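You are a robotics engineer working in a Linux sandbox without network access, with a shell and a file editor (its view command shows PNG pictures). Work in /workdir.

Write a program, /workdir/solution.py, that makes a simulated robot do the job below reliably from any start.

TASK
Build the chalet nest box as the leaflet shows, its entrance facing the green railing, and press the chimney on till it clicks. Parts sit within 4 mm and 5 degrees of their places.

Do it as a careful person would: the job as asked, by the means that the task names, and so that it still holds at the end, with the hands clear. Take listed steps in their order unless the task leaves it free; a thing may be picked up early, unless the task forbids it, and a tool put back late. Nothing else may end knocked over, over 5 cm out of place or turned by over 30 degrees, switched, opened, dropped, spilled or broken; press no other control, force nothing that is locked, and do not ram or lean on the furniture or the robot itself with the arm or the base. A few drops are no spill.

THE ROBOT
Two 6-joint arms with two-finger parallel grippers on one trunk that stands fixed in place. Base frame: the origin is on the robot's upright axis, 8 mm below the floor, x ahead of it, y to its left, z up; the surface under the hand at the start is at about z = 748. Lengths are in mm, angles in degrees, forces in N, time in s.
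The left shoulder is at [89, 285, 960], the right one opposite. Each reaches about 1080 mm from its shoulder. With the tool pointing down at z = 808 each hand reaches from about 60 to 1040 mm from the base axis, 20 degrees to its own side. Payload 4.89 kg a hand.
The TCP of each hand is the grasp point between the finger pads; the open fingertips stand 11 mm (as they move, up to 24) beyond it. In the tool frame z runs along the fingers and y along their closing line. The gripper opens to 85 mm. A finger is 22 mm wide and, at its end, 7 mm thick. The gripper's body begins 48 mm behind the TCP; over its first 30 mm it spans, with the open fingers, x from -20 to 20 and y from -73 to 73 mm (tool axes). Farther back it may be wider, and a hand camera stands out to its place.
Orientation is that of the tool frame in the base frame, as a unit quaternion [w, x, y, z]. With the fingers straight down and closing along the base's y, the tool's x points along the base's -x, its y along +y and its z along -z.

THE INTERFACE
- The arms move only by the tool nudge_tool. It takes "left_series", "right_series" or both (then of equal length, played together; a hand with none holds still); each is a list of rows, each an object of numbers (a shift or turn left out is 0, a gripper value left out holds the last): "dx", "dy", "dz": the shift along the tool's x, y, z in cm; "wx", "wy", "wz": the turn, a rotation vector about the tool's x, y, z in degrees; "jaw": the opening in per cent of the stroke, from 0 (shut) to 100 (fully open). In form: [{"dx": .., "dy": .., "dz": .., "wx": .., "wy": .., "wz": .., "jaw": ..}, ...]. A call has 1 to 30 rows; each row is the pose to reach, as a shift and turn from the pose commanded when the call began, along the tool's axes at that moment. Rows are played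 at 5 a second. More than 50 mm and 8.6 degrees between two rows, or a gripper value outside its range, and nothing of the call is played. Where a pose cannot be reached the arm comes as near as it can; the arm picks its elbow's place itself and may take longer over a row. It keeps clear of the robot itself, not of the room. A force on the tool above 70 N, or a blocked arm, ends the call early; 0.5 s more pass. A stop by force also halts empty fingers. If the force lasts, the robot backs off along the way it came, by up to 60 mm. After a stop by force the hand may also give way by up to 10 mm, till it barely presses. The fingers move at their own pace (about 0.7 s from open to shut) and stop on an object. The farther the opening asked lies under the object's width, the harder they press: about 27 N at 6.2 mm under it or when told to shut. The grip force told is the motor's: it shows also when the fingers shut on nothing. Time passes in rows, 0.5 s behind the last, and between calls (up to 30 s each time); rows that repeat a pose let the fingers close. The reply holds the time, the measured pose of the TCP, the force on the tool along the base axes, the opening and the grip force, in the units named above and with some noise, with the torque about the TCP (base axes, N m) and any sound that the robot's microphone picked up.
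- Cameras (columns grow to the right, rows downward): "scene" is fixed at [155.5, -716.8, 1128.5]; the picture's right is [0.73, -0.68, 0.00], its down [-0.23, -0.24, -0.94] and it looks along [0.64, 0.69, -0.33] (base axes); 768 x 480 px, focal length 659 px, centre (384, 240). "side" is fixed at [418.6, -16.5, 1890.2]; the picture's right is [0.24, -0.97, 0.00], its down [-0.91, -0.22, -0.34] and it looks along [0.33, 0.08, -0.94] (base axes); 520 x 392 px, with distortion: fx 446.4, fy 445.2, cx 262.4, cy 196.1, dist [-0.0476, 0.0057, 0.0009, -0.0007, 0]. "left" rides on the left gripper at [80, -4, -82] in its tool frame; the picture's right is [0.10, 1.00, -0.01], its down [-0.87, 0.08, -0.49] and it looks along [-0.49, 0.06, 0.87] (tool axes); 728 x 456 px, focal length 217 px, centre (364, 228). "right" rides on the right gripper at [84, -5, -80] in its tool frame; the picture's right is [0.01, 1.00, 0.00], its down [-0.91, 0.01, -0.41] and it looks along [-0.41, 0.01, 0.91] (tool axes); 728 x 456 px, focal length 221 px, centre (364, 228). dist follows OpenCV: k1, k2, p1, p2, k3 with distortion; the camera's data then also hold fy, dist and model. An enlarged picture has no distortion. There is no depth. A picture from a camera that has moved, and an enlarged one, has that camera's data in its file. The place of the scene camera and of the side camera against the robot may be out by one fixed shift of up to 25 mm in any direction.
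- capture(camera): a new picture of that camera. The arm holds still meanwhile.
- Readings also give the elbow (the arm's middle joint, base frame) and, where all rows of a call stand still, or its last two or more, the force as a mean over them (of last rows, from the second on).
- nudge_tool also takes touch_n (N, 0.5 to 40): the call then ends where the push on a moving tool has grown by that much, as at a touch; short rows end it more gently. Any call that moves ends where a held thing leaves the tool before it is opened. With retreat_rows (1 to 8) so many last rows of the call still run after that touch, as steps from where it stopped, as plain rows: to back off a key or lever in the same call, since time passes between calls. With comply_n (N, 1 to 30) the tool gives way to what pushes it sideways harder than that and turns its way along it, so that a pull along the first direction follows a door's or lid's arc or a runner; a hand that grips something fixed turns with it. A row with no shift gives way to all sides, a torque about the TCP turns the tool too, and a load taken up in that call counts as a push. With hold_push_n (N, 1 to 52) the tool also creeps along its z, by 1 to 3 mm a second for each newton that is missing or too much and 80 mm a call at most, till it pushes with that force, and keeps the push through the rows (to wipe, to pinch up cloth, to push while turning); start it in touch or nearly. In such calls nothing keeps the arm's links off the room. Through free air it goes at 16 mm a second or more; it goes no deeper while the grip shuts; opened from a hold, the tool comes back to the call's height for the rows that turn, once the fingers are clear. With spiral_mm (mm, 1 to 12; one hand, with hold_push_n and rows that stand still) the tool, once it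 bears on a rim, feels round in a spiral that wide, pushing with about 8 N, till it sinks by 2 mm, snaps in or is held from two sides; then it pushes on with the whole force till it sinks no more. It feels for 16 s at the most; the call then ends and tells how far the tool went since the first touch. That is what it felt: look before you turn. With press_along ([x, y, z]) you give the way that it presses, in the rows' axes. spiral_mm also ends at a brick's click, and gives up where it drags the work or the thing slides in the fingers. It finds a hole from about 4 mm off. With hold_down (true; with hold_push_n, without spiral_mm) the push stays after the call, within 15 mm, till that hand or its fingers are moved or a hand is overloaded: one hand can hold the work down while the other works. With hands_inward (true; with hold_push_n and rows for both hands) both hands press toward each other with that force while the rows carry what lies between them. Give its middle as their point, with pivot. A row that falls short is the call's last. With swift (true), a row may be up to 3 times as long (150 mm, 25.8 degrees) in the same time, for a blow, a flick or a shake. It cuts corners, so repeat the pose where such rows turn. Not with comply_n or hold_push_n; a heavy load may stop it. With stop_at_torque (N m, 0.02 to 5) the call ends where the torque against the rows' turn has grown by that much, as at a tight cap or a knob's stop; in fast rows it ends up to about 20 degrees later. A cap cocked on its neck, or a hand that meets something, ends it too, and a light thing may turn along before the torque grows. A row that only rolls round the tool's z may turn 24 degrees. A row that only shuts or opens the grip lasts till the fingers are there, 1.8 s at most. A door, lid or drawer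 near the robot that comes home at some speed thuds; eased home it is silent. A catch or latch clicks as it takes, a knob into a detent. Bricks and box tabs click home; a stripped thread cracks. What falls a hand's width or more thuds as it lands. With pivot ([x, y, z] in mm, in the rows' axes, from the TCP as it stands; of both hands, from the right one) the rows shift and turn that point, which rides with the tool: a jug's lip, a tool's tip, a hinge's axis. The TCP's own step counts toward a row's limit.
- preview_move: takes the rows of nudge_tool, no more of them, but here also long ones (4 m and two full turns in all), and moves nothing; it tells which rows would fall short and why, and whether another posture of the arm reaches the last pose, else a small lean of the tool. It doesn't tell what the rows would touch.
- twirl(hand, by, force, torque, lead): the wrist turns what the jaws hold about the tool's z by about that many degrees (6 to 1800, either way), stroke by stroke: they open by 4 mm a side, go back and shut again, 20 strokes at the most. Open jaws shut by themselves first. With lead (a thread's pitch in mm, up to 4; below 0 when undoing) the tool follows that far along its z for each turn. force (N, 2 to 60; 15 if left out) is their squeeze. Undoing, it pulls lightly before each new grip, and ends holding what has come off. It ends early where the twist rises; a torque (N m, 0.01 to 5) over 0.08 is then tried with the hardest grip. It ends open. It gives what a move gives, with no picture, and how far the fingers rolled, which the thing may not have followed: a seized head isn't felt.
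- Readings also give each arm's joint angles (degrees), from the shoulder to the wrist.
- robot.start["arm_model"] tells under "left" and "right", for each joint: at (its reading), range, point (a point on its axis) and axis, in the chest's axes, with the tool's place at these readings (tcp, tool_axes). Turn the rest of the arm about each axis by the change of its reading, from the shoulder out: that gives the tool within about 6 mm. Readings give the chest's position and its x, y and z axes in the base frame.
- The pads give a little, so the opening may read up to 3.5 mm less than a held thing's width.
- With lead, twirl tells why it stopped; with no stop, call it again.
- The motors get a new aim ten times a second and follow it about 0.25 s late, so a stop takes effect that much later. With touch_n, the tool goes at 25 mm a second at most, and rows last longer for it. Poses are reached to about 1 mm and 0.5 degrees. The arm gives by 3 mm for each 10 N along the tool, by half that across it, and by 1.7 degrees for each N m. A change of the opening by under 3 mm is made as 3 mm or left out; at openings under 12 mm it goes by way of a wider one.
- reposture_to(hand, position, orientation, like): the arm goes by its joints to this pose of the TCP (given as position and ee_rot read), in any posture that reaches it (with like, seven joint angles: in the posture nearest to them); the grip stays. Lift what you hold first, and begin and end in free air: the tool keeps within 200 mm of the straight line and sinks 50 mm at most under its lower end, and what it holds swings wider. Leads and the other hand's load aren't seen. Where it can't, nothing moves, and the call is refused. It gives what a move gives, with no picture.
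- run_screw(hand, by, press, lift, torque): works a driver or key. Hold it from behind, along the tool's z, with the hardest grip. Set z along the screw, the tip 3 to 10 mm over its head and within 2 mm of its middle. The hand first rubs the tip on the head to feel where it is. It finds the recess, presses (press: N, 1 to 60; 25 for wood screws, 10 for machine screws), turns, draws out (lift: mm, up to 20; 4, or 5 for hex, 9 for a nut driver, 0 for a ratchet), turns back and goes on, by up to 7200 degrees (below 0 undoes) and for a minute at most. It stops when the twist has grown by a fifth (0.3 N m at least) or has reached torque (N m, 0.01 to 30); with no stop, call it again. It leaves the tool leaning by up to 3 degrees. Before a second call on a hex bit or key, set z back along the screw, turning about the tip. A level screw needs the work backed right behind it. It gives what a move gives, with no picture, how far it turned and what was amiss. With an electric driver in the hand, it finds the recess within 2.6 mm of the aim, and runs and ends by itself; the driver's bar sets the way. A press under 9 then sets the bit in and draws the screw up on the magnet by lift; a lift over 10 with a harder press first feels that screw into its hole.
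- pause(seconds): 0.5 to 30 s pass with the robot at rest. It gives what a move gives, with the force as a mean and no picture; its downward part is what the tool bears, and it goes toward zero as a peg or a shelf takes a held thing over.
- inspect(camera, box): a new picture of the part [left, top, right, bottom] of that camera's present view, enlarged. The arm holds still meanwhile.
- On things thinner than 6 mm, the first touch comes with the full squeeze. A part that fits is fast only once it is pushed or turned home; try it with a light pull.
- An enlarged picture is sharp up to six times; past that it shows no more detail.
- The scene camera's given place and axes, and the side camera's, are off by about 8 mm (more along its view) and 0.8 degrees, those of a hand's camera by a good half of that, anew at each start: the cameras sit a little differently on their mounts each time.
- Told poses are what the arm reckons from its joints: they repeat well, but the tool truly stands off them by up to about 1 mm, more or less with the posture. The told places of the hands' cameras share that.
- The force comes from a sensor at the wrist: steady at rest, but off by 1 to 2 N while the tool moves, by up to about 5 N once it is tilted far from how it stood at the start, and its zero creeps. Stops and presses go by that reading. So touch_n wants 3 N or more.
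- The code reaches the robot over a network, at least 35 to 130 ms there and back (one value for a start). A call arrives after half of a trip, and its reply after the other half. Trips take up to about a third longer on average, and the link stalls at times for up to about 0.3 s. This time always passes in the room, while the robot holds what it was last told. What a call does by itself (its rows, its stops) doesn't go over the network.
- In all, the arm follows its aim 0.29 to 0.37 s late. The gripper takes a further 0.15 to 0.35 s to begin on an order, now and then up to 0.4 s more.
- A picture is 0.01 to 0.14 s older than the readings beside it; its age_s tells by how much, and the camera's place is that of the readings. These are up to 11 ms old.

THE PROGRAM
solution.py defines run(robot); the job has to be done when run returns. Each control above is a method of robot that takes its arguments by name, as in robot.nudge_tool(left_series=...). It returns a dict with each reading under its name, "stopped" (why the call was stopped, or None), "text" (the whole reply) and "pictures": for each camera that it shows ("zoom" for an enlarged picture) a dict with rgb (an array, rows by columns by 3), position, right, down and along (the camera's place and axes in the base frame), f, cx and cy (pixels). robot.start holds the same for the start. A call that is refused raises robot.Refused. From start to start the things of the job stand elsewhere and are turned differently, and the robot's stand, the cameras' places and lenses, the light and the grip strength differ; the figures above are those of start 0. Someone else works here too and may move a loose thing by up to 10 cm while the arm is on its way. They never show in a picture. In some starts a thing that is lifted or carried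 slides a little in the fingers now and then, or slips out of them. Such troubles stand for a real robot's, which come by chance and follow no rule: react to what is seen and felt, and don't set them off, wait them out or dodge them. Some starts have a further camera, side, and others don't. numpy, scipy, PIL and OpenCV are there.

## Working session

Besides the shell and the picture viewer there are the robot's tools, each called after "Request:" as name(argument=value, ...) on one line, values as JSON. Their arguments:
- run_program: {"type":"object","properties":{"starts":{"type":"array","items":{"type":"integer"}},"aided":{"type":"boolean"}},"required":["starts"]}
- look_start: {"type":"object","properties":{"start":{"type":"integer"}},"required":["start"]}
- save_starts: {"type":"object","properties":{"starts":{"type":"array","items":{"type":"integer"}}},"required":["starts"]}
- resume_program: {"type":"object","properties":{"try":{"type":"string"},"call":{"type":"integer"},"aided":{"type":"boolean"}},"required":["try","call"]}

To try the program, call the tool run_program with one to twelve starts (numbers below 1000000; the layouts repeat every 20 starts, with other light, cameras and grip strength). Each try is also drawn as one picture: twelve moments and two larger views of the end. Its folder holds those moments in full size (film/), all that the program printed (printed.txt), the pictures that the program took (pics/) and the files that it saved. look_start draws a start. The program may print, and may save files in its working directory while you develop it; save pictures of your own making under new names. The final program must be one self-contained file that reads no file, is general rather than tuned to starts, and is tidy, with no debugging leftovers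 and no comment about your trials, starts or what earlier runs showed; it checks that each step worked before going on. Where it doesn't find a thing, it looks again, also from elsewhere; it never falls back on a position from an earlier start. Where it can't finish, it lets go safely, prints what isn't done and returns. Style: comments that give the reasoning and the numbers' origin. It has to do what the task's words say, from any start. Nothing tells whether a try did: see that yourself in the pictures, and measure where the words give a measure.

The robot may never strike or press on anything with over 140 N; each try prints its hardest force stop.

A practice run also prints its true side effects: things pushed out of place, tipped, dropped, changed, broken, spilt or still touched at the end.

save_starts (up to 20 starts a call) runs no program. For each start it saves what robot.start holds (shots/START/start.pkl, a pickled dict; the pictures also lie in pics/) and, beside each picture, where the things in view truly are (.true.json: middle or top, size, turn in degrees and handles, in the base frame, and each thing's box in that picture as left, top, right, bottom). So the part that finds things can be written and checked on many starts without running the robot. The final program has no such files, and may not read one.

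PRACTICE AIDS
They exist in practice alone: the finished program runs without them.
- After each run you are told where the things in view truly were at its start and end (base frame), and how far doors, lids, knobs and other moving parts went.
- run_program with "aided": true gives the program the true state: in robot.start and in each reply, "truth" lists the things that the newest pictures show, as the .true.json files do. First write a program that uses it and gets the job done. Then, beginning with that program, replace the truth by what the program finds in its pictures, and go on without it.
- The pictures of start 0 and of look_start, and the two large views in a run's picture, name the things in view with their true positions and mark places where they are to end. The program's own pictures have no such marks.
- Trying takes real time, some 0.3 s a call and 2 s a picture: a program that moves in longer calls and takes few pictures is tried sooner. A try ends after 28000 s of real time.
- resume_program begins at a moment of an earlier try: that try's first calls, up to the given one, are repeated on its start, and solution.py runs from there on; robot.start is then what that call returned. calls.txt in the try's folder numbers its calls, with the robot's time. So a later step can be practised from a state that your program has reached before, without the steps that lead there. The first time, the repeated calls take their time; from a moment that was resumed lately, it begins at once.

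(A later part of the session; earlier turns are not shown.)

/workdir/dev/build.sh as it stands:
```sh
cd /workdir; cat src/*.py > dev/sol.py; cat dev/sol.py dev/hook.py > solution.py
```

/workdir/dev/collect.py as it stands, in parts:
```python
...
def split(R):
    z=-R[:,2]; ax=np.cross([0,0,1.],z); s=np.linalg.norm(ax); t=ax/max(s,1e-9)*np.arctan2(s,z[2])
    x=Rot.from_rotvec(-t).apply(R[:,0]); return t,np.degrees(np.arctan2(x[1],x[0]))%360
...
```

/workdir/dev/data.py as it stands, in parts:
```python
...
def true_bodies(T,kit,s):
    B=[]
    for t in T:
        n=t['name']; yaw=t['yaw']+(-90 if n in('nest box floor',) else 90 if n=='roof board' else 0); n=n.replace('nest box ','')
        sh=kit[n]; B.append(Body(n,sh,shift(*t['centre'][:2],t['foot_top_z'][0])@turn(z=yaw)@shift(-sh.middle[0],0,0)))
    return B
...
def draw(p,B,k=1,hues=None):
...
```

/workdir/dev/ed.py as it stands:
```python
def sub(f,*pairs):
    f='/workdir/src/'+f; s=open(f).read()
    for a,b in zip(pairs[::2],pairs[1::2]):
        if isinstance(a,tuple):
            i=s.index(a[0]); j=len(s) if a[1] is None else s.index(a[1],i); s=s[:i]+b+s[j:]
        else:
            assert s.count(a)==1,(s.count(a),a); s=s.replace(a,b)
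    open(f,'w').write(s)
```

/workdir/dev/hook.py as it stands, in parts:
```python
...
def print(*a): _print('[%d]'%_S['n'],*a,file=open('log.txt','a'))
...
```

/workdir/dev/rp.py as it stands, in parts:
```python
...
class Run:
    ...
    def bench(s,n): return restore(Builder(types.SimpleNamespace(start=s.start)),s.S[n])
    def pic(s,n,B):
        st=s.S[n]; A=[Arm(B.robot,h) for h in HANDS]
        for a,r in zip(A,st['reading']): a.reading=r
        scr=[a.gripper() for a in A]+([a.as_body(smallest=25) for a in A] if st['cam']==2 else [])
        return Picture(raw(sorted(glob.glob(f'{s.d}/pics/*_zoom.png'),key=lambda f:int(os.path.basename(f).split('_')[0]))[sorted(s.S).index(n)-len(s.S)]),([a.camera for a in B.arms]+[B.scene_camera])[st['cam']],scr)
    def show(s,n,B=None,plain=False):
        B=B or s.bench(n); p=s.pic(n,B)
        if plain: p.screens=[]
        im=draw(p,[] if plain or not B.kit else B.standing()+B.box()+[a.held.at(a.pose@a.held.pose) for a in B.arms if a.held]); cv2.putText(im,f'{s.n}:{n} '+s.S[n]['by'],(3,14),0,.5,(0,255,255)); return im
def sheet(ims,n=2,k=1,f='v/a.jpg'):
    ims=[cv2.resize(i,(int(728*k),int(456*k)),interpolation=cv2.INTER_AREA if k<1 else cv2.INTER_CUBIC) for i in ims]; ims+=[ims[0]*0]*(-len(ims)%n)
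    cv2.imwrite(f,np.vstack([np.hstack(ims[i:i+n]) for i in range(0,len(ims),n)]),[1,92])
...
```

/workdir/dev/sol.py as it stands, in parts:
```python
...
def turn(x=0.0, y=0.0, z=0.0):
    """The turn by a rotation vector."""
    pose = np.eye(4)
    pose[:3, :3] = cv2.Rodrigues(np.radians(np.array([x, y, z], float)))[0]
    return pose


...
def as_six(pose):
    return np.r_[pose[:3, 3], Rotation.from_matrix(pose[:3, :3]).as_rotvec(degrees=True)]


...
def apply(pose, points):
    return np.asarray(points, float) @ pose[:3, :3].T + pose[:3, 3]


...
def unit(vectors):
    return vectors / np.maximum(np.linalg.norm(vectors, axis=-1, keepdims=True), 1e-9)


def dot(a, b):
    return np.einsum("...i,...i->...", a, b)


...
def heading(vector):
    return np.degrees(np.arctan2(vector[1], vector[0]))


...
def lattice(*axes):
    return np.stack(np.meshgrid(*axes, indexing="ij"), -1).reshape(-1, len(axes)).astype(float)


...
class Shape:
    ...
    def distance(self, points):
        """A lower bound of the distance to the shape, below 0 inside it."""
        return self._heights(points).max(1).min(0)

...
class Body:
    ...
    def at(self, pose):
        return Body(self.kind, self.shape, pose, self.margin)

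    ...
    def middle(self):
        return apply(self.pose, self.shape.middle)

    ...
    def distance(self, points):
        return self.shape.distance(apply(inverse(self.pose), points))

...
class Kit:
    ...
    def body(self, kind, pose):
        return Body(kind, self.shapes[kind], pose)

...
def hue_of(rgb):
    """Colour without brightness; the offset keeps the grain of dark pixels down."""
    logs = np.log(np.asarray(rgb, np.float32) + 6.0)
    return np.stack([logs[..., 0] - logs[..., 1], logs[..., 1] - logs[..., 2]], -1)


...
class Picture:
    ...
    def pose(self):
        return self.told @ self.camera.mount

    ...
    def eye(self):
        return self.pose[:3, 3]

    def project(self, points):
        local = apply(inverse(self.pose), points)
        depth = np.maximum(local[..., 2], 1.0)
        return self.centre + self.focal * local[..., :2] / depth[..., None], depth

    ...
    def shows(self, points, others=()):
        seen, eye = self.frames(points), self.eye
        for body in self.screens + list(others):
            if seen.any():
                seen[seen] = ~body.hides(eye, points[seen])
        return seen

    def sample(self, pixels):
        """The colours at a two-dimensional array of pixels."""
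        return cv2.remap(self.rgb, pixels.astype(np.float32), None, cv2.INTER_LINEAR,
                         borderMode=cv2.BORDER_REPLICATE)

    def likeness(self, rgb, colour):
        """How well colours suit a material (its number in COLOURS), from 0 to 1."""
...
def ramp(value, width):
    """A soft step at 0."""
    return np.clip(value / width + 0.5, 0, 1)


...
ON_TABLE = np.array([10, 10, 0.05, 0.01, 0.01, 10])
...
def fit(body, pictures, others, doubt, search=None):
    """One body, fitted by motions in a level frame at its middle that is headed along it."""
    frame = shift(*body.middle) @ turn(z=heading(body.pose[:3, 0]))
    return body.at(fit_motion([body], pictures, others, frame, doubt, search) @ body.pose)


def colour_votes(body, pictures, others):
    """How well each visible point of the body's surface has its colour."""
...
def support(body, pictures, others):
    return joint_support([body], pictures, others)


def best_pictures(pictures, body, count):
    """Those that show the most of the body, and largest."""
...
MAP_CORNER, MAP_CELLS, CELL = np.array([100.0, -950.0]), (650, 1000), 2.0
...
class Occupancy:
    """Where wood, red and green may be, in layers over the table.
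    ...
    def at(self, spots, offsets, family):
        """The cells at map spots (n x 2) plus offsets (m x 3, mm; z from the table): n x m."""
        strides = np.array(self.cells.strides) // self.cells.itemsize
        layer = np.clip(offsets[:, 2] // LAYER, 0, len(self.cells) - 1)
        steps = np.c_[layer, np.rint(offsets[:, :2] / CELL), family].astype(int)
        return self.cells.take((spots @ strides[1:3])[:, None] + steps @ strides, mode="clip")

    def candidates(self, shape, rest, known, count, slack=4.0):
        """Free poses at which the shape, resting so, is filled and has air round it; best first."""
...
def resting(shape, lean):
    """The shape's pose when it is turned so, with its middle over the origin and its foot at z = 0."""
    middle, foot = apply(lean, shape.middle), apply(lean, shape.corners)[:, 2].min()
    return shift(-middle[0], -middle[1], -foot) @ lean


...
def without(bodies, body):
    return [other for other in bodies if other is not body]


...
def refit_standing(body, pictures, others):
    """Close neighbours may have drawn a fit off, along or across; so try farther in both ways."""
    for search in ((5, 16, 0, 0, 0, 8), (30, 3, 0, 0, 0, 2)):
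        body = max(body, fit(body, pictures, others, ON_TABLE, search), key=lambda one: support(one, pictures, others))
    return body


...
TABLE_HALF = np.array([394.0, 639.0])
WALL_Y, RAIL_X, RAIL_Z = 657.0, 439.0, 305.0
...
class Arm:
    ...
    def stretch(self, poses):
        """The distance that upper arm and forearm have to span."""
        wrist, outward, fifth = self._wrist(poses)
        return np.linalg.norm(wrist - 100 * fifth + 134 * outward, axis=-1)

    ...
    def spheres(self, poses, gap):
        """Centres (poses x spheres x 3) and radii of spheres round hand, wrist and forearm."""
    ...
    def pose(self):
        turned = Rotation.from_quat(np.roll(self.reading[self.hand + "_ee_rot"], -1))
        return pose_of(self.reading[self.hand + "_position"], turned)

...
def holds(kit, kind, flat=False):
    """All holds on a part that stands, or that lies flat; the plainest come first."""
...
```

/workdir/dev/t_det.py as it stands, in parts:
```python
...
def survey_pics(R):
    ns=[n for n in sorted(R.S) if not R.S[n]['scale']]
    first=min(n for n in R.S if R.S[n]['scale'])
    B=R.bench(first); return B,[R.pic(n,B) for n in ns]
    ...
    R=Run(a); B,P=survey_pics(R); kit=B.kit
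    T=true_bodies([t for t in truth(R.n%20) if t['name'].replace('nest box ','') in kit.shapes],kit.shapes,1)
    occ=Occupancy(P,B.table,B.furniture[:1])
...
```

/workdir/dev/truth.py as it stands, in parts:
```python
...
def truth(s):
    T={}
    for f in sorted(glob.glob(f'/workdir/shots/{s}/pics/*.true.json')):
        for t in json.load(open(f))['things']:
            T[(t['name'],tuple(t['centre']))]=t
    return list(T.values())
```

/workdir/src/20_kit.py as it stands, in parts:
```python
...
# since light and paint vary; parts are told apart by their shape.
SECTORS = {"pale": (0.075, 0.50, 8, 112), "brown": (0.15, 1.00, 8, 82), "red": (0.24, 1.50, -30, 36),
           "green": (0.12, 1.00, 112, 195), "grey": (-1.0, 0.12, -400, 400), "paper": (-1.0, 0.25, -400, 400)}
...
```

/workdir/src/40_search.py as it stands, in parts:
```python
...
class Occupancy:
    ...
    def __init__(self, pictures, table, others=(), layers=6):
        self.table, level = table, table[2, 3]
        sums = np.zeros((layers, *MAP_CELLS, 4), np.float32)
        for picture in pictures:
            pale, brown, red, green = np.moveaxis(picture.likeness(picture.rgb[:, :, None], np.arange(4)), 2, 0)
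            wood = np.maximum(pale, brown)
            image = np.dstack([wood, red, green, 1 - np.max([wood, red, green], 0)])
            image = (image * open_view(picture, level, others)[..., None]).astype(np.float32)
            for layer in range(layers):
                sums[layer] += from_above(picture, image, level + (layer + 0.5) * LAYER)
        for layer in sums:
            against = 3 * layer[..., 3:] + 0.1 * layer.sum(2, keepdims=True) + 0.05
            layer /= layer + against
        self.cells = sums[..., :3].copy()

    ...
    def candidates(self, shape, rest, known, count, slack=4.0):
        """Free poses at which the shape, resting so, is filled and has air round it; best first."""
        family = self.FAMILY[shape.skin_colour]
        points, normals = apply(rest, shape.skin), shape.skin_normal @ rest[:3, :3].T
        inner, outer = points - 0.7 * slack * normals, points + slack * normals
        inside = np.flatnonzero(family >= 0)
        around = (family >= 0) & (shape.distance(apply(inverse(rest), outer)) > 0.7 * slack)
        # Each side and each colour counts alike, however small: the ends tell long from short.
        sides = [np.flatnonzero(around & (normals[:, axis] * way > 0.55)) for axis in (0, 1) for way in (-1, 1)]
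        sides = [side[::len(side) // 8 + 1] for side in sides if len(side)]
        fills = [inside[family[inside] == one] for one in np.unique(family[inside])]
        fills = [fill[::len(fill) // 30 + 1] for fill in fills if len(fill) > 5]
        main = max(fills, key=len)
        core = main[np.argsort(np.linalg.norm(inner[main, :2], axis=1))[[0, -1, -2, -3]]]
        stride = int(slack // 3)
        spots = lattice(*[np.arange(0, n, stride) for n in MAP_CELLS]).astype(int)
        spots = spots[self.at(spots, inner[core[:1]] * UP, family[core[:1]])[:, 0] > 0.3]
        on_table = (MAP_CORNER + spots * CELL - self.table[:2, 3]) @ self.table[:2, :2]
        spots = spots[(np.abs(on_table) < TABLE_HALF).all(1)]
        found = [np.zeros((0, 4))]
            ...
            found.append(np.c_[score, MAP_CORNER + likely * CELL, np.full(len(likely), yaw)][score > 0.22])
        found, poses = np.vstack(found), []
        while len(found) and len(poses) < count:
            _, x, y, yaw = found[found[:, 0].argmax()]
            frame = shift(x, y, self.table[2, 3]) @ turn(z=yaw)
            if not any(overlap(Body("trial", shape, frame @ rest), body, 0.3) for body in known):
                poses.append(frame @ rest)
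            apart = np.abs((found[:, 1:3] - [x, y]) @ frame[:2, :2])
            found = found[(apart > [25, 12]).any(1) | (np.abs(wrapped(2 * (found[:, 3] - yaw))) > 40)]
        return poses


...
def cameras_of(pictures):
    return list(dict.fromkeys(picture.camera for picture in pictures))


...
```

```bash
cd /workdir && head -20 dev/t_det.py; cat > /tmp/c.py <<'E'
import sys; sys.path.insert(0,'dev')
from t_det import *
ims=[]
for a,xy in (('018_6',(482,-194)),('018_11',(660,230)),('018_11',(839,-163))):
    R=Run(a); B,P=survey_pics(R); kit=B.kit
    T=true_bodies([t for t in truth(R.n%20) if t['name'].replace('nest box ','') in kit.shapes],kit.shapes,1)
    t=min(T,key=lambda t:np.linalg.norm(t.middle[:2]-xy)); O=Occupancy(P,B.table,B.furniture[:1]); V=best_pictures(P,t,4)
    C=O.candidates(t.shape,resting(t.shape,np.eye(4)),[B.floor],25)
    print(a,t.kind,len(C),[(i,as_six(inverse(t.pose)@c)[[0,1,5]]) for i,c in enumerate(C) if np.linalg.norm(c[:3,3]-t.pose[:3,3])<45])
    f=fit(t,V,without(T,t),ON_TABLE,(4,4,0,0,0,2)); print('  true sup alone %.2f with others %.2f'%(support(f,V,[B.floor]),support(f,V,without(T,t))),'colour %.2f'%np.mean(colour_votes(f,V,without(T,t))),len(colour_votes(f,V,without(T,t)))/len(t.shape.skin))
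    for p in V:
        im=draw(p,[f],2); c=np.clip(p.project(t.middle)[0].astype(int)*2,[182,114],[1456-182,912-114]); ims.append(im[c[1]-114:c[1]+114,c[0]-182:c[0]+182])
sheet(ims,4,.5)
E
python /tmp/c.py
```

```text
from rp import *
import time
def survey_pics(R):
    ns=[n for n in sorted(R.S) if not R.S[n]['scale']]
    first=min(n for n in R.S if R.S[n]['scale'])
    B=R.bench(first); return B,[R.pic(n,B) for n in ns]
if __name__=='__main__':
  for a in sys.argv[1:]:
    R=Run(a); B,P=survey_pics(R); kit=B.kit
    T=true_bodies([t for t in truth(R.n%20) if t['name'].replace('nest box ','') in kit.shapes],kit.shapes,1)
    occ=Occupancy(P,B.table,B.furniture[:1])
    print(a,'missing',B.missing())
    for kind in ('plain gable',):
        sh=kit.shapes[kind]; C=occ.candidates(sh,resting(sh),20)
        for t in T:
            if 'gable' not in t.kind: continue
            t.pose[2,3]=B.table[2,3]
            oth=without(T,t)+B.furniture[:1]
            v=best_pictures(P,t,4); tf=fit(t,v,oth,ON_TABLE,(3,3,0,0,0,2))
            print(' ',t.kind,t.middle,'true sup %.2f %.2f'%(support(tf,v,B.furniture[:1]+B.box()),support(tf,v,oth)),'shade',ring_shade(tf,best_pictures(P,tf,10),oth,kit.scale),'ncand',len(C))
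018_6 short log 25 [(1, array([ 0., -0.,  9.])), (9, array([ -28.6,    1.5, -171. ])), (15, array([36.8, -2.3,  9. ]))]
  true sup alone 0.74 with others 0.74 colour 1.00 0.9132653061224489
018_11 long log 25 []
  true sup alone 0.74 with others 0.74 colour 1.00 0.9951923076923077
018_11 entrance gable 25 []
  true sup alone 0.62 with others 0.62 colour 1.00 1.1753246753246753
```

View /workdir/v/a.jpg

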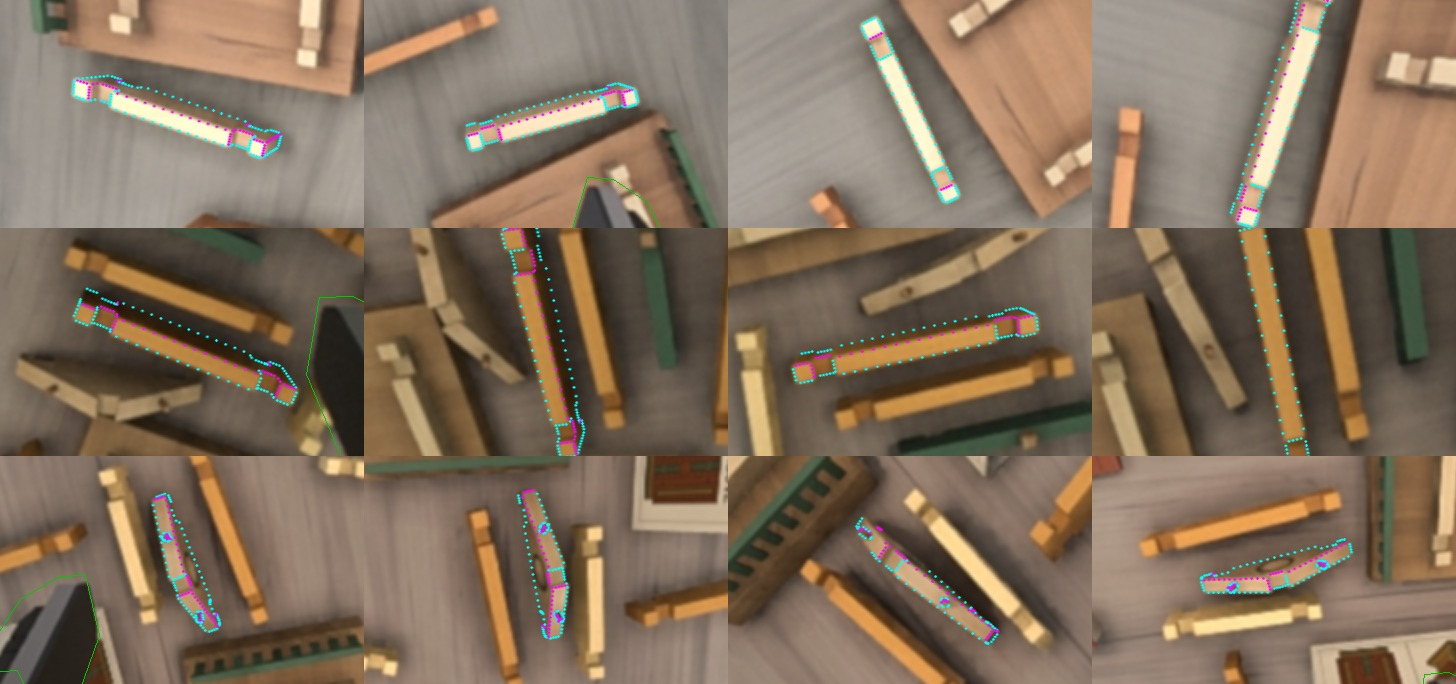

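```bash
cd /workdir && cat > /tmp/c.py <<'E'
import sys; sys.path.insert(0,'dev')
from t_det import *
R=Run('018_11'); B,P=survey_pics(R); O=Occupancy(P,B.table,B.furniture[:1]); print([a.camera.grey.round(2).tolist() for a in B.arms])
ims=[(O.cells[k][100:556,140:868][::-1,::-1]*255).astype(np.uint8) for k in (1,3)]
p=P[0]; L=p.likeness(p.rgb[:,:,None],np.arange(4)); ims+=[p.rgb[...,::-1].astype(np.uint8),(L[...,[0,1,2]]*255).astype(np.uint8)]
sheet(ims,2,.9)
E
python /tmp/c.py
```

```text
[[0.07999999821186066, 0.10999999940395355], [0.12999999523162842, 0.10999999940395355]]
```

View /workdir/v/a.jpg

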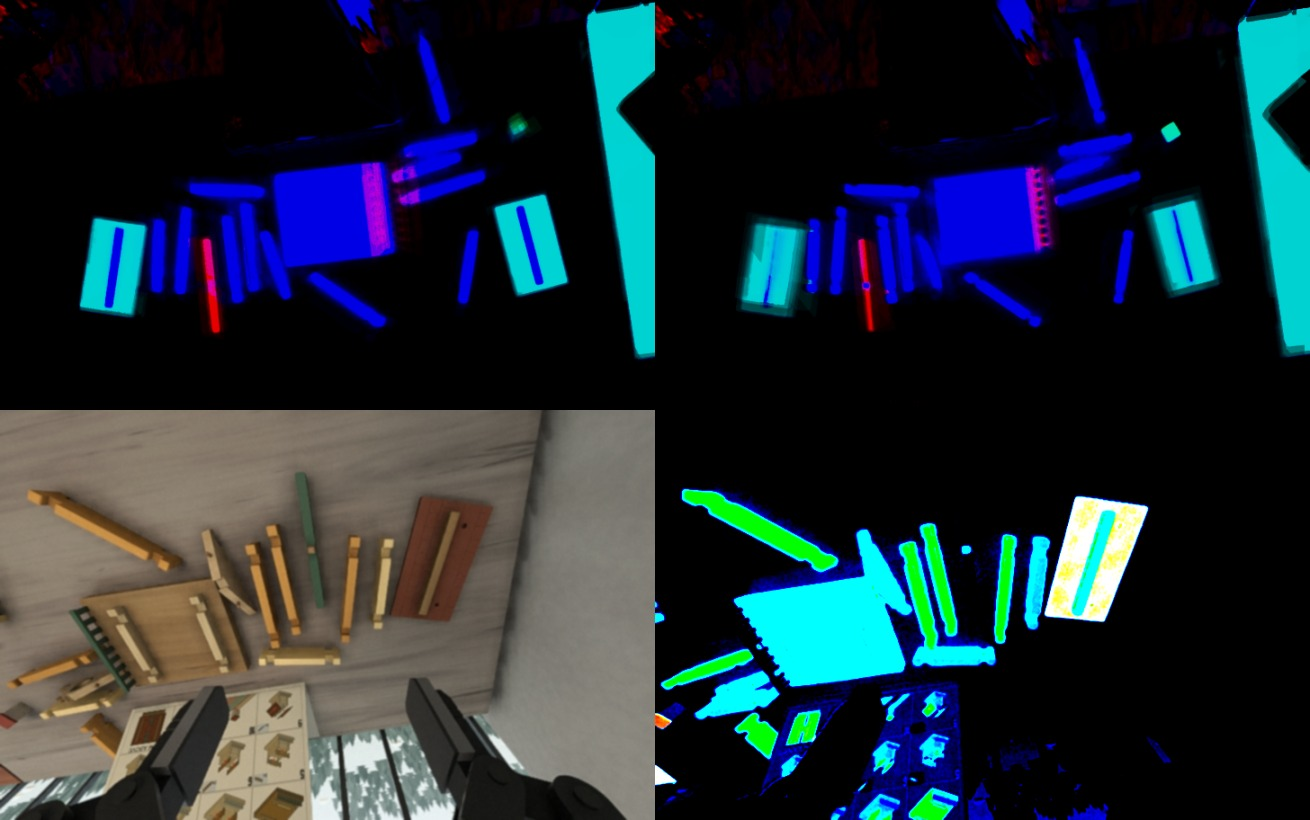

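```bash
cd /workdir && cat > /tmp/c.py <<'E'
import sys; sys.path.insert(0,'dev')
from t_det import *
import re,collections
D=collections.defaultdict(list)
for d in sorted(glob.glob('runs/018_*'))+['runs/014_start0']:
    for l in open(d+'/log.txt'):
        if 'PICK' in l: k=' '.join(l.split('PICK ')[1].split(' [')[0].split())
        for nm,p in (('sight',r'sight True (\S+)'),('meas',r'meas.*sup (\S+)'),('conf',r'confirm (\S+)')):
            m=re.search(p,l)
            if m and not(d.endswith('t6') and k=='short log') and 'NOT' not in l: D[k,nm].append((float(m[1]),d[14:],l.split()[0]))
for k in sorted(D): v=sorted(D[k]); print(k,'med %.2f'%v[len(v)//2][0],v[:2])
R=Run('018_11'); B,P=survey_pics(R); O=Occupancy(P,B.table,B.furniture[:1]); sh=B.kit.shapes['long log']
print([tuple(c[:2,3].astype(int).tolist()) for c in O.candidates(sh,resting(sh,np.eye(4)),[B.floor],34)])
R=Run('018_6'); B,P=survey_pics(R); O=Occupancy(P,B.table,B.furniture[:1]); sh=B.kit.shapes['short log']
for c in O.candidates(sh,resting(sh,np.eye(4)),[B.floor],25):
    if np.linalg.norm(c[:2,3]-[482,-194])<50:
        b=B.kit.body('short log',c); V=best_pictures(P,b,4); f=fit(b,V,[B.floor],ON_TABLE,(9,9,0,0,0,400/sh.radius)); g=refit_standing(f,V,[B.floor])
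        print([(as_six(x.pose)[[0,1,5]],round(support(x,V,[B.floor]),2)) for x in (b,f,g)])
E
python /tmp/c.py; head -1 runs/018_start6/log.txt
```

```text
('chimney', 'conf') med 0.77 [(0.7, '2', '[414]'), (0.74, '0', '[392]')]
('chimney', 'meas') med 0.66 [(0.52, '3', '[494]'), (0.58, '3', '[445]')]
('chimney', 'sight') med 0.66 [(0.53, '14', '[586]'), (0.55, '3', '[500]')]
('entrance gable', 'conf') med 0.76 [(0.66, '3', '[288]'), (0.69, '11', '[356]')]
('entrance gable', 'meas') med 0.74 [(0.6, '3', '[280]'), (0.62, '3', '[277]')]
('entrance gable', 'sight') med 0.80 [(0.68, '3', '[269]'), (0.69, '3', '[271]')]
('long log', 'conf') med 0.82 [(0.71, '8', '[79]'), (0.72, '10', '[57]')]
('long log', 'meas') med 0.74 [(0.49, '14', '[200]'), (0.54, '14', '[155]')]
('long log', 'sight') med 0.86 [(0.75, '0', '[220]'), (0.77, '0', '[151]')]
('plain gable', 'conf') med 0.80 [(0.71, '3', '[309]'), (0.78, '14', '[490]')]
('plain gable', 'meas') med 0.76 [(0.62, '4', '[335]'), (0.67, '3', '[298]')]
('plain gable', 'sight') med 0.79 [(0.68, '4', '[318]'), (0.72, '11', '[361]')]
('ridge beam', 'conf') med 0.84 [(0.8, '3', '[338]'), (0.8, '4', '[399]')]
('ridge beam', 'meas') med 0.82 [(0.77, '11', '[391]'), (0.78, '11', '[388]')]
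('ridge beam', 'sight') med 0.79 [(0.71, '3', '[314]'), (0.74, '0', '[308]')]
('roof board', 'conf') med 0.85 [(0.47, '10', '[342]'), (0.74, '0', '[369]')]
('roof board', 'meas') med 0.82 [(0.45, '10', '[329]'), (0.46, '10', '[332]')]
('roof board', 'sight') med 0.89 [(0.53, '10', '[321]'), (0.55, '10', '[323]')]
('short log', 'conf') med 0.82 [(0.68, '3', '[100]'), (0.68, '3', '[132]')]
('short log', 'meas') med 0.77 [(0.58, '3', '[122]'), (0.59, '3', '[89]')]
('short log', 'sight') med 0.83 [(0.67, '0', '[175]'), (0.72, '0', '[108]')]
[(652, 374), (630, -254), (546, 12), (604, -252), (1038, -172), (784, -204), (638, 274), (792, 294), (1034, -186), (626, 430), (578, -252), (892, -182), (1080, -536), (1084, -162), (798, -202), (520, -22), (654, 386), (776, -158), (708, 376), (656, 438), (730, -344), (656, -260), (1112, -530), (604, 162), (1110, -158), (830, -152), (896, -212), (806, -238), (620, 482), (632, 180), (614, 376), (792, 268), (556, 518), (884, -158)]
[(array([ 482., -194.,    0.]), np.float64(0.13)), (array([ 482.9, -186.4,   -2.5]), np.float64(0.24)), (array([ 482.1, -193.9,   -8.8]), np.float64(0.74))]
[(array([ 454., -188.,  180.]), np.float64(0.1)), (array([ 452.2, -189.2,  171.1]), np.float64(0.35)), (array([ 452.2, -189.2,  171.1]), np.float64(0.35))]
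[(array([ 518., -202.,    0.]), np.float64(0.07)), (array([ 512. , -198.5,   -8.8]), np.float64(0.34)), (array([ 512. , -198.5,   -8.8]), np.float64(0.34))]
[36] survey scale 1.077 table [664.9 -91.2 746.6  -8.2] leaflet [198.6  15.3   0.7] missing [] [array([ 0.2, -1.4,  4.9,  0. , -0.1,  0.2]), array([ 2.1, -6.1, -3.4,  0.2, -0. , -0. ]), array([  2.7,  10.1, -10. ,   0.2,   0.8,  -0. ])] cpu 26
```

```bash
cd /workdir && cat > /tmp/c.py <<'E'
import sys; sys.path.insert(0,'dev')
from t_det import *
np.set_printoptions(precision=2)
ims=[]
for a,kind,(x,y,yaw) in (('018_11','long log',(660,230,5)),('018_6','short log',(482,-194,-9))):
    R=Run(a); B,P=survey_pics(R); O=Occupancy(P,B.table,B.furniture[:1]); shape=B.kit.shapes[kind]; rest=resting(shape,np.eye(4)); slack=4
    family = O.FAMILY[shape.skin_colour]
    points, normals = apply(rest, shape.skin), shape.skin_normal @ rest[:3, :3].T
    inner, outer = points - 0.7 * slack * normals, points + slack * normals
    around = (family >= 0) & (shape.distance(apply(inverse(rest), outer)) > 0.7 * slack)
    sides = [np.flatnonzero(around & (normals[:, axis] * way > 0.55)) for axis in (0, 1) for way in (-1, 1)]
    sp=np.rint((np.array([[x,y]])-MAP_CORNER)/CELL).astype(int)
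    print(a,O.at(sp,apply(turn(z=yaw),inner),family).mean(),[O.at(sp,apply(turn(z=yaw),outer[s]),family[s]).mean().round(2).item() for s in sides],[len(s) for s in sides])
    print(outer[sides[2][::len(sides[2])//8+1]].round().tolist())
    i,j=sp[0]; ims+=[(O.cells[k][i-57:i+57,j-91:j+91][::-1,::-1]*255).astype(np.uint8) for k in (0,1,3)]
sheet(ims,3,.5)
E
python /tmp/c.py
```

```text
018_11 0.8949491 [0.6700000166893005, 0.8500000238418579, 0.8299999833106995, 0.8100000023841858] [16, 16, 56, 56]
[[-90.0, -11.0, 5.0], [-55.0, -11.0, 5.0], [-24.0, -11.0, 5.0], [8.0, -11.0, 5.0], [39.0, -11.0, 5.0], [83.0, -11.0, 5.0], [-75.0, -11.0, 16.0]]
018_6 0.90113354 [0.75, 0.5400000214576721, 0.5699999928474426, 0.699999988079071] [16, 16, 52, 52]
[[-78.0, -12.0, 5.0], [-71.0, -12.0, 38.0], [-29.0, -12.0, 27.0], [0.0, -12.0, 16.0], [29.0, -12.0, 5.0], [44.0, -12.0, 38.0], [78.0, -12.0, 27.0], [55.0, -12.0, 27.0]]
```

View /workdir/v/a.jpg

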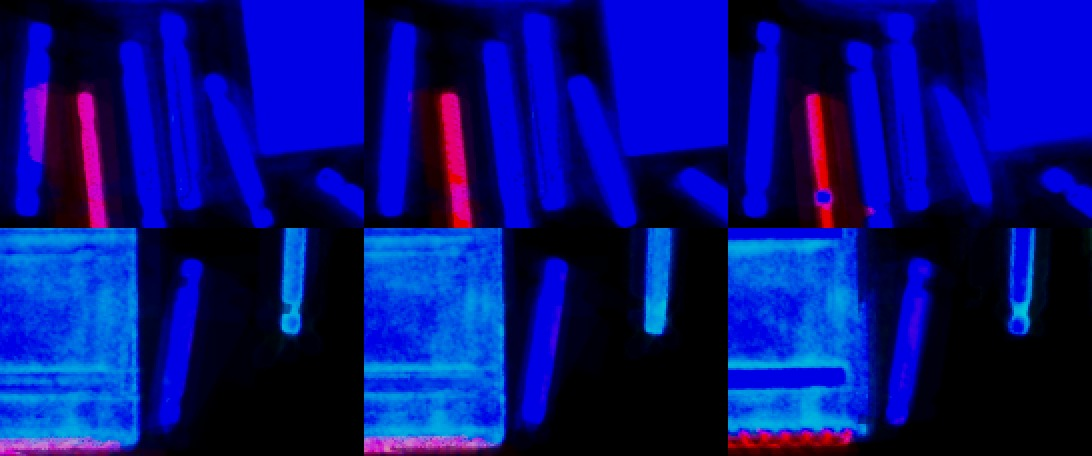

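```bash
cd /workdir && cat > /tmp/e.py <<'E'
import sys; sys.path.insert(0,'dev')
from ed import sub
sub('40_search.py',
'''        inner, outer = points - 0.7 * slack * normals, points + slack * normals
        inside = np.flatnonzero(family >= 0)
''','''        # Colours bleed by up to 5 mm in a blurred picture, so the air is also probed farther out.
        dice = np.random.default_rng(0)
        inner = points - 0.7 * slack * normals
        outer = points + (slack + dice.uniform(1, 7, (len(points), 1))) * normals
        inside = dice.permutation(np.flatnonzero(family >= 0))
''',
'sides = [side[::len(side) // 8 + 1] for side in sides if len(side)]','sides = [dice.permutation(side)[:14] for side in sides if len(side)]',
'fills = [fill[::len(fill) // 30 + 1] for fill in fills if len(fill) > 5]','fills = [fill[:30] for fill in fills if len(fill) > 5]',
'(apart > [25, 12])','(apart > [0.5 * shape.radius, 14])')
E
python /tmp/e.py; sh dev/build.sh; cat > dev/t_cand.py <<'E'
from t_det import *
np.set_printoptions(precision=2)
for a in sys.argv[1:]:
    R=Run(a); B,P=survey_pics(R); kit=B.kit; O=Occupancy(P,B.table,B.furniture[:1]); t0=time.time()
    T=true_bodies([t for t in truth(R.n%20) if t['name'].replace('nest box ','') in kit.shapes],kit.shapes,1); out=[]; worst=np.zeros(3)
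    for kind in ('long log','short log','plain gable','ridge beam','roof board'):
        sh=kit.shapes[kind]; C=O.candidates(sh,resting(sh,np.eye(4)),[B.floor],25); r=[]
        for t in T:
            if t.shape is sh:
                e=np.abs([as_six(inverse(t.pose)@c)[[0,1,5]] for c in C]); e[:,2]=np.minimum(e[:,2],180-e[:,2]); i=np.flatnonzero((e<[15,9,8]).all(1)); r.append(int(i[0]) if len(i) else 99)
                if len(i): worst=np.maximum(worst,e[i[0]])
        out.append(sorted(r))
    print(a,out,worst.round(),'%.0fs'%(time.time()-t0))
    if os.environ.get('HUE'):
      for cam in cameras_of(P):
        s=''
        for kind,col in (('long log',1),('short log',0),('floor',1),('roof board',2),('roof board',1),('ridge beam',3),('chimney',4),('chimney',2)):
            H=[]
            for b in B.loose+[B.floor]:
                if b.kind!=kind: continue
                n=b.shape.skin_normal@b.pose[:3,:3].T; pts=apply(b.pose,b.shape.skin)
                for p in best_pictures([p for p in P if p.camera is cam],b,3):
                    k=(dot(n,unit(p.eye-pts))>.25)&(b.shape.skin_colour==col)&p.shows(pts+n,B.loose+[B.floor])
                    if k.any(): H+=list(hue_of(p.sample(p.project(pts[k])[0][None])[0])-cam.grey)
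            h=np.median(H,0) if H else np.zeros(2); s+=' %.2f/%3.0f'%(np.hypot(*h),heading(h))
        print('    ',s)
E
export HUE=1; python dev/t_cand.py 018_2 018_3 018_4 018_6 > /tmp/o1 & python dev/t_cand.py 018_8 018_10 018_11 018_14 014_0 > /tmp/o2; wait; echo "      long     short    floor    board    batten   ridge    chimney  cap"; cat /tmp/o1 /tmp/o2
```

```text
      long     short    floor    board    batten   ridge    chimney  cap
018_2 [[0, 1, 3, 5, 6, 99], [0, 3, 4, 5], [4, 16], [0], [0, 1]] [3. 6. 5.] 4s
      0.50/ 51 0.28/ 62 0.30/ 39 0.62/  8 0.46/ 47 0.47/153 0.03/ 64 0.27/  2
      0.51/ 51 0.25/ 65 0.30/ 40 0.61/  8 0.40/ 53 0.47/151 0.03/ 88 0.51/ -0
018_3 [[3, 5, 6, 7, 9, 10], [0, 1, 2, 3], [2, 5], [0], [0, 1]] [3. 4. 3.] 3s
      0.37/ 46 0.19/ 59 0.30/ 62 0.49/  8 0.33/ 49 0.35/146 0.07/ 85 0.48/ 26
      0.37/ 47 0.21/ 60 0.32/ 63 0.51/  9 0.31/ 52 0.33/142 0.07/ 86 0.51/ 25
018_4 [[0, 1, 2, 3, 6, 8], [1, 2, 3, 5], [0, 2], [0], [0, 1]] [4. 4. 4.] 3s
      0.47/ 59 0.28/ 67 0.47/ 68 0.57/  1 0.35/ 43 0.37/155 0.02/ 55 0.02/ 46
      0.50/ 58 0.23/ 70 0.48/ 69 0.58/ -1 0.33/ 47 0.39/156 0.04/ 66 0.48/  9
018_6 [[0, 1, 2, 3, 4, 8], [0, 1, 2, 7], [11, 17], [0], [0, 1]] [4. 7. 5.] 5s
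      0.44/ 42 0.23/ 51 0.31/ 43 0.60/  6 0.38/ 49 0.48/142 0.02/-15 0.64/ -5
      0.42/ 43 0.23/ 53 0.29/ 42 0.61/  6 0.38/ 48 0.47/141 0.08/ 31 0.65/ -5
018_8 [[0, 2, 5, 6, 7, 8], [0, 1, 2, 5], [0, 6], [0], [0, 1]] [4. 3. 5.] 3s
      0.43/ 62 0.23/ 71 0.34/ 54 0.49/ 17 0.36/ 54 0.32/158 0.03/ 59 0.48/  1
      0.46/ 62 0.23/ 71 0.37/ 55 0.50/ 17 0.33/ 59 0.32/162 0.02/ 39 0.50/  1
018_10 [[3, 5, 6, 7, 8, 10], [0, 1, 2, 3], [0, 2], [0], [0, 1]] [4. 3. 4.] 4s
      0.37/ 44 0.23/ 56 0.42/ 65 0.52/ 35 0.40/ 66 0.40/149 0.07/ 47 0.61/  6
      0.40/ 45 0.19/ 58 0.43/ 66 0.53/ 35 0.38/ 68 0.40/150 0.04/ 54 0.58/  6
018_11 [[1, 2, 3, 4, 5, 20], [0, 1, 4, 99], [99, 99], [0], [0, 1]] [5. 6. 5.] 6s
      0.57/ 64 0.29/ 74 0.33/ 60 0.47/ 23 0.34/ 62 0.35/155 0.08/ 68 0.56/  8
      0.56/ 65 0.30/ 73 0.32/ 60 0.49/ 22 0.33/ 63 0.35/156 0.07/ 61 0.58/  6
018_14 [[0, 5, 6, 7, 10, 99], [0, 1, 3, 5], [0, 7], [0], [0, 1]] [3. 5. 4.] 4s
      0.50/ 61 0.29/ 69 0.39/ 65 0.58/ 15 0.40/ 53 0.33/152 0.12/ 42 0.56/  5
      0.54/ 62 0.27/ 71 0.39/ 65 0.57/ 15 0.37/ 55 0.35/156 0.13/ 37 0.61/  4
014_0 [[1, 4, 5, 6, 8, 9], [0, 1, 2, 9], [4, 11], [0], [0, 1]] [3. 6. 4.] 4s
      0.38/ 45 0.24/ 55 0.28/ 39 0.55/ 18 0.41/ 52 0.34/142 0.06/ 75 0.49/ 20
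      0.39/ 44 0.18/ 60 0.28/ 40 0.56/ 18 0.37/ 59 0.32/145 0.07/ 67 0.52/ 21
```

```bash
cd /workdir && cat > /tmp/e.py <<'E'
import sys; sys.path.insert(0,'dev')
from ed import sub
sub('40_search.py',
('            pale, brown, red, green = np.moveaxis','            image = (image * open_view'),
'''            # Colours bleed by a few pixels; a part ends where its colour has faded to under a half.
            strength = np.linalg.norm(hue_of(picture.rgb) - picture.camera.grey, axis=2)
            solid = ramp(strength - 0.45 * cv2.dilate(strength, np.ones((7, 7))), 0.05)
            pale, brown, red, green = solid * np.moveaxis(picture.likeness(picture.rgb[:, :, None], np.arange(4)), 2, 0)
            wood = np.maximum(pale, brown)
            image = np.dstack([wood, red, green, 1 - np.max([wood, red, green], 0)])
''',
'# Colours bleed by up to 5 mm in a blurred picture, so the air is also probed farther out.','# Where few views see past it, a part seems up to 5 mm fatter; so the air is also probed farther out.')
sub('20_kit.py','"brown": (0.15, 1.00, 8, 82), "red": (0.24, 1.50, -30, 36)','"brown": (0.15, 1.00, 8, 92), "red": (0.27, 1.50, -35, 48)')
E
python /tmp/e.py; sh dev/build.sh; python dev/t_cand.py 018_2 018_3 018_4 018_6 > /tmp/o1 & python dev/t_cand.py 018_8 018_10 018_11 018_14 014_0 > /tmp/o2; wait; cat /tmp/o1 /tmp/o2
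```

```text
018_2 [[0, 1, 2, 3, 4, 6], [0, 1, 3, 8], [2, 11], [0], [0, 1]] [4. 5. 3.] 4s
018_3 [[2, 3, 6, 7, 8, 9], [0, 1, 2, 3], [1, 4], [0], [0, 1]] [3. 3. 3.] 3s
018_4 [[0, 1, 2, 3, 4, 5], [0, 1, 3, 4], [0, 2], [0], [0, 1]] [4. 4. 3.] 3s
018_6 [[0, 1, 2, 3, 4, 5], [0, 1, 2, 3], [9, 13], [0], [0, 1]] [5. 3. 3.] 5s
018_8 [[0, 1, 2, 4, 5, 7], [0, 1, 4, 8], [0, 6], [0], [0, 1]] [2. 3. 3.] 3s
018_10 [[1, 2, 4, 5, 7, 8], [0, 1, 2, 4], [0, 1], [0], [0, 1]] [6. 2. 3.] 4s
018_11 [[0, 1, 2, 3, 4, 6], [0, 1, 2, 6], [10, 18], [0], [0, 1]] [6. 3. 2.] 6s
018_14 [[0, 1, 2, 3, 4, 5], [0, 1, 3, 4], [0, 4], [0], [0, 1]] [2. 4. 4.] 4s
014_0 [[1, 2, 3, 4, 5, 7], [0, 1, 2, 7], [1, 7], [0], [0, 1]] [6. 3. 3.] 4s
```

```bash
cd /workdir && sed -n 60,67p runs/018_start14/calls.txt | cut -c1-200; python dev/rp.py 018_14 68 70 72 75
```

```text
60 104.0 s inspect
61 104.9 s nudge_tool
62 105.0 s inspect
63 107.3 s nudge_tool
64 108.7 s nudge_tool
65 109.9 s nudge_tool
66 112.4 s nudge_tool
67 115.3 s nudge_tool
```

View /workdir/v/a.jpg

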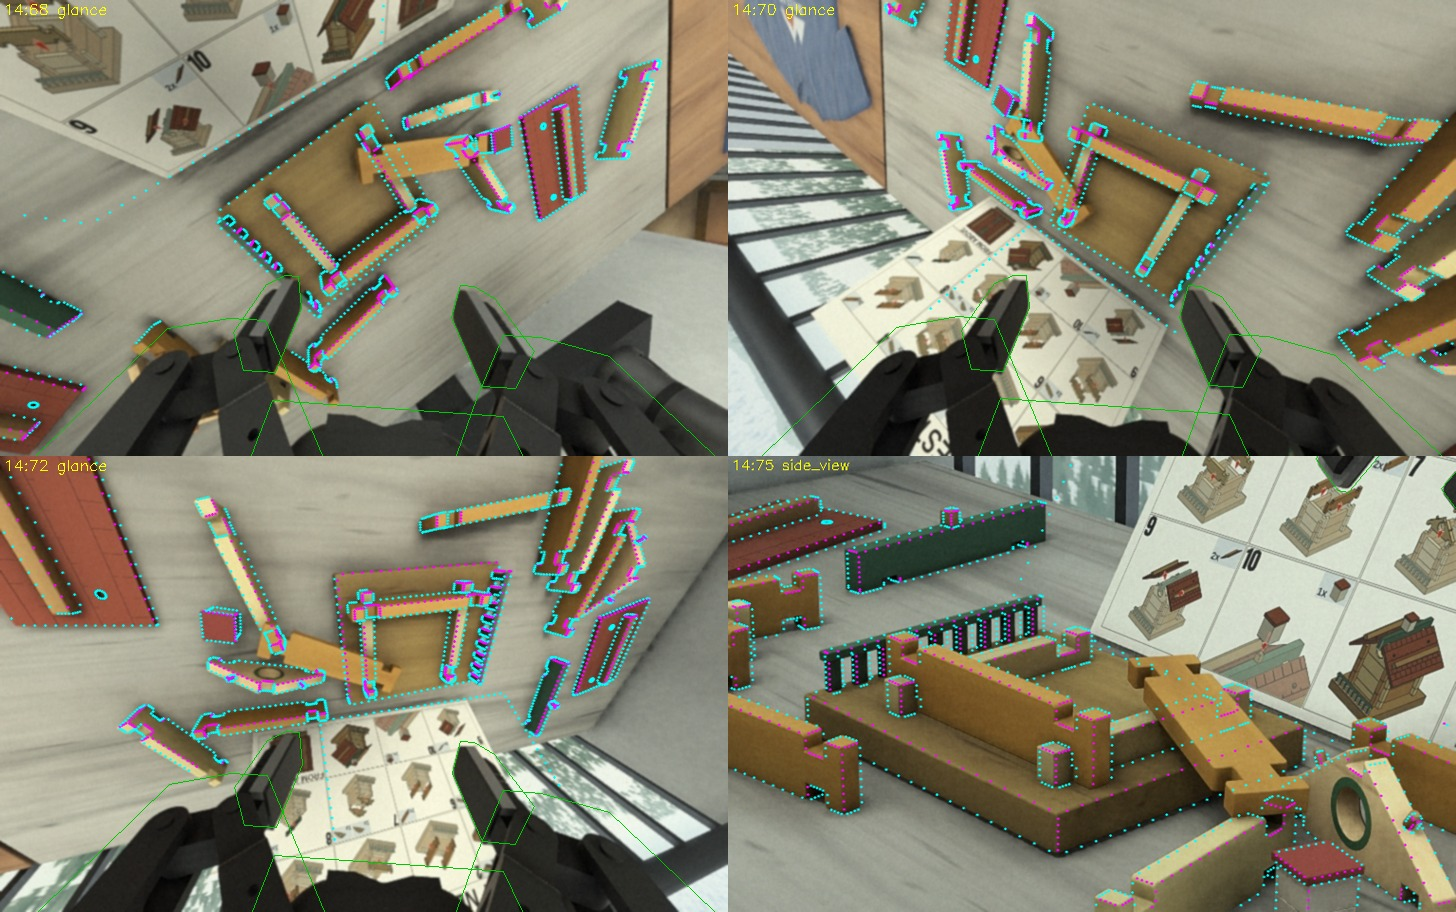

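```bash
cd /workdir && cat > /tmp/c.py <<'E'
import sys; sys.path.insert(0,'dev')
from rp import *
names=['wrist','knee','end','f1','f2','f3','f4','elbow']
for a in ('018_8','018_10','018_11','018_4'):
    R=Run(a); n=max(R.S); B=R.bench(n); part=[p for p in B.loose if p.kind=='roof board'][-1 if a!='018_4' else 0]
    print(a,'board in table',as_six(inverse(B.table)@part.pose)[[0,1,5]],'table yaw %.0f'%as_six(B.table)[5])
    arm=B.arms[0]
    for h in [h for h in holds(B.kit,'roof board') if abs(apply(h.tool,[0,0,14])[0])<3 and h.tool[1,1]>0]:
        t=part.pose@h.tool; c,r=arm.spheres(t[None],26); d=B.furniture[2].distance(c[0])-r
        print('   pitch %3.0f st %.0f hand %.0f'%(np.degrees(np.arcsin(h.tool[2,0])),arm.stretch(t),d[:-8].min()),d[-8:].round()) if a in('018_8','018_10') else 0
for s in range(20):
    T=truth(s); print(s,[ (round(t['centre'][0]),round(t['centre'][1])) for t in T if t['name']=='roof board' and t['centre'][1]>0],end=' ')
R=Run('018_10'); B=R.bench(max(R.S)); ims=[]
for n in (345,349):
    n=min(R.S,key=lambda k:abs(k-n)); p=R.pic(n,B); im=R.show(n,B)
    for y,col in ((TABLE_HALF[1],(0,255,255)),(WALL_Y,(0,0,255))):
        for uv in p.project(apply(B.table,lattice(range(-400,400,20),[y],[0])))[0]: cv2.circle(im,tuple(np.clip(uv,-99,999).astype(int).tolist()),1,col,-1)
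    ims.append(im)
sheet(ims)
E
python /tmp/c.py
```

```text
018_8 board in table [-39.6 507.1 178. ] table yaw 14
   pitch  -0 st 445 hand 70 [ 76. 110. -16.  13.  29.  45.  56.  58.]
   pitch  12 st 390 hand 70 [ 74. 111. -13.  15.  30.  44.  54.  54.]
   pitch -12 st 503 hand 71 [ 78. 108. -20.  10.  27.  44.  55.  57.]
   pitch  24 st 341 hand 69 [ 72. 111. -10.  14.  26.  38.  45.  42.]
   pitch -24 st 561 hand 71 [ 80. 106. -23.   7.  23.  40.  52.  54.]
   pitch  35 st 306 hand 68 [ 71. 111.  -8.  11.  18.  25.  26.  18.]
   pitch -35 st 612 hand 72 [ 81. 103. -26.   3.  20.  36.  48.  49.]
   pitch  45 st 286 hand 68 [ 70. 108.  -7.   6.   5.   5.   0. -15.]
   pitch -45 st 655 hand 72 [ 82. 100. -29.  -0.  16.  33.  44.  45.]
   pitch  55 st 284 hand 68 [ 69. 104.  -8.  -3. -11. -18. -31. -53.]
   pitch -55 st 696 hand 73 [ 83.  97. -33.  -4.  13.  29.  40.  41.]
018_10 board in table [-97.3 558.5 164.1] table yaw -6
   pitch  -0 st 587 hand 21 [ 25.  82. -29.  18.  52.  85. 114. 133.]
   pitch  12 st 545 hand 16 [ 10.  72. -33.  13.  46.  80. 108. 127.]
   pitch -12 st 631 hand 26 [ 40.  91. -23.  23.  56.  89. 118. 136.]
   pitch  24 st 508 hand 12 [ -3.  62. -38.   7.  39.  71.  97. 114.]
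   pitch -24 st 677 hand 30 [ 53.  99. -19.  27.  59.  92. 119. 137.]
   pitch  35 st 481 hand 8 [-15.  53. -41.   1.  30.  58.  82.  96.]
   pitch -35 st 719 hand 34 [ 65. 105. -15.  29.  61.  93. 119. 136.]
   pitch  45 st 464 hand 5 [-25.  45. -44.  -6.  18.  43.  63.  72.]
   pitch -45 st 756 hand 37 [ 74. 108. -14.  30.  61.  92. 118. 134.]
   pitch  55 st 457 hand 0 [-32.  36. -47. -15.   5.  24.  38.  43.]
   pitch -55 st 792 hand 40 [ 82. 109. -14.  30.  60.  91. 117. 132.]
018_11 board in table [-17.8 490.6 -16.6] table yaw 8
018_4 board in table [-136.2  467.9   10.3] table yaw -4
0 [(768, 576)] 1 [(611, 550)] 2 [(1016, 502)] 3 [(507, 596)] 4 [(558, 488)] 5 [(800, 574)] 6 [(646, 437)] 7 [(607, 627)] 8 [(585, 605)] 9 [(759, 615)] 10 [(722, 624)] 11 [(616, 537)] 12 [(559, 533)] 13 [(659, 614)] 14 [(796, 486)] 15 [(915, 598)] 16 [(872, 428)] 17 [(745, 550)] 18 [(700, 577)] 19 [(700, 423)] 
```

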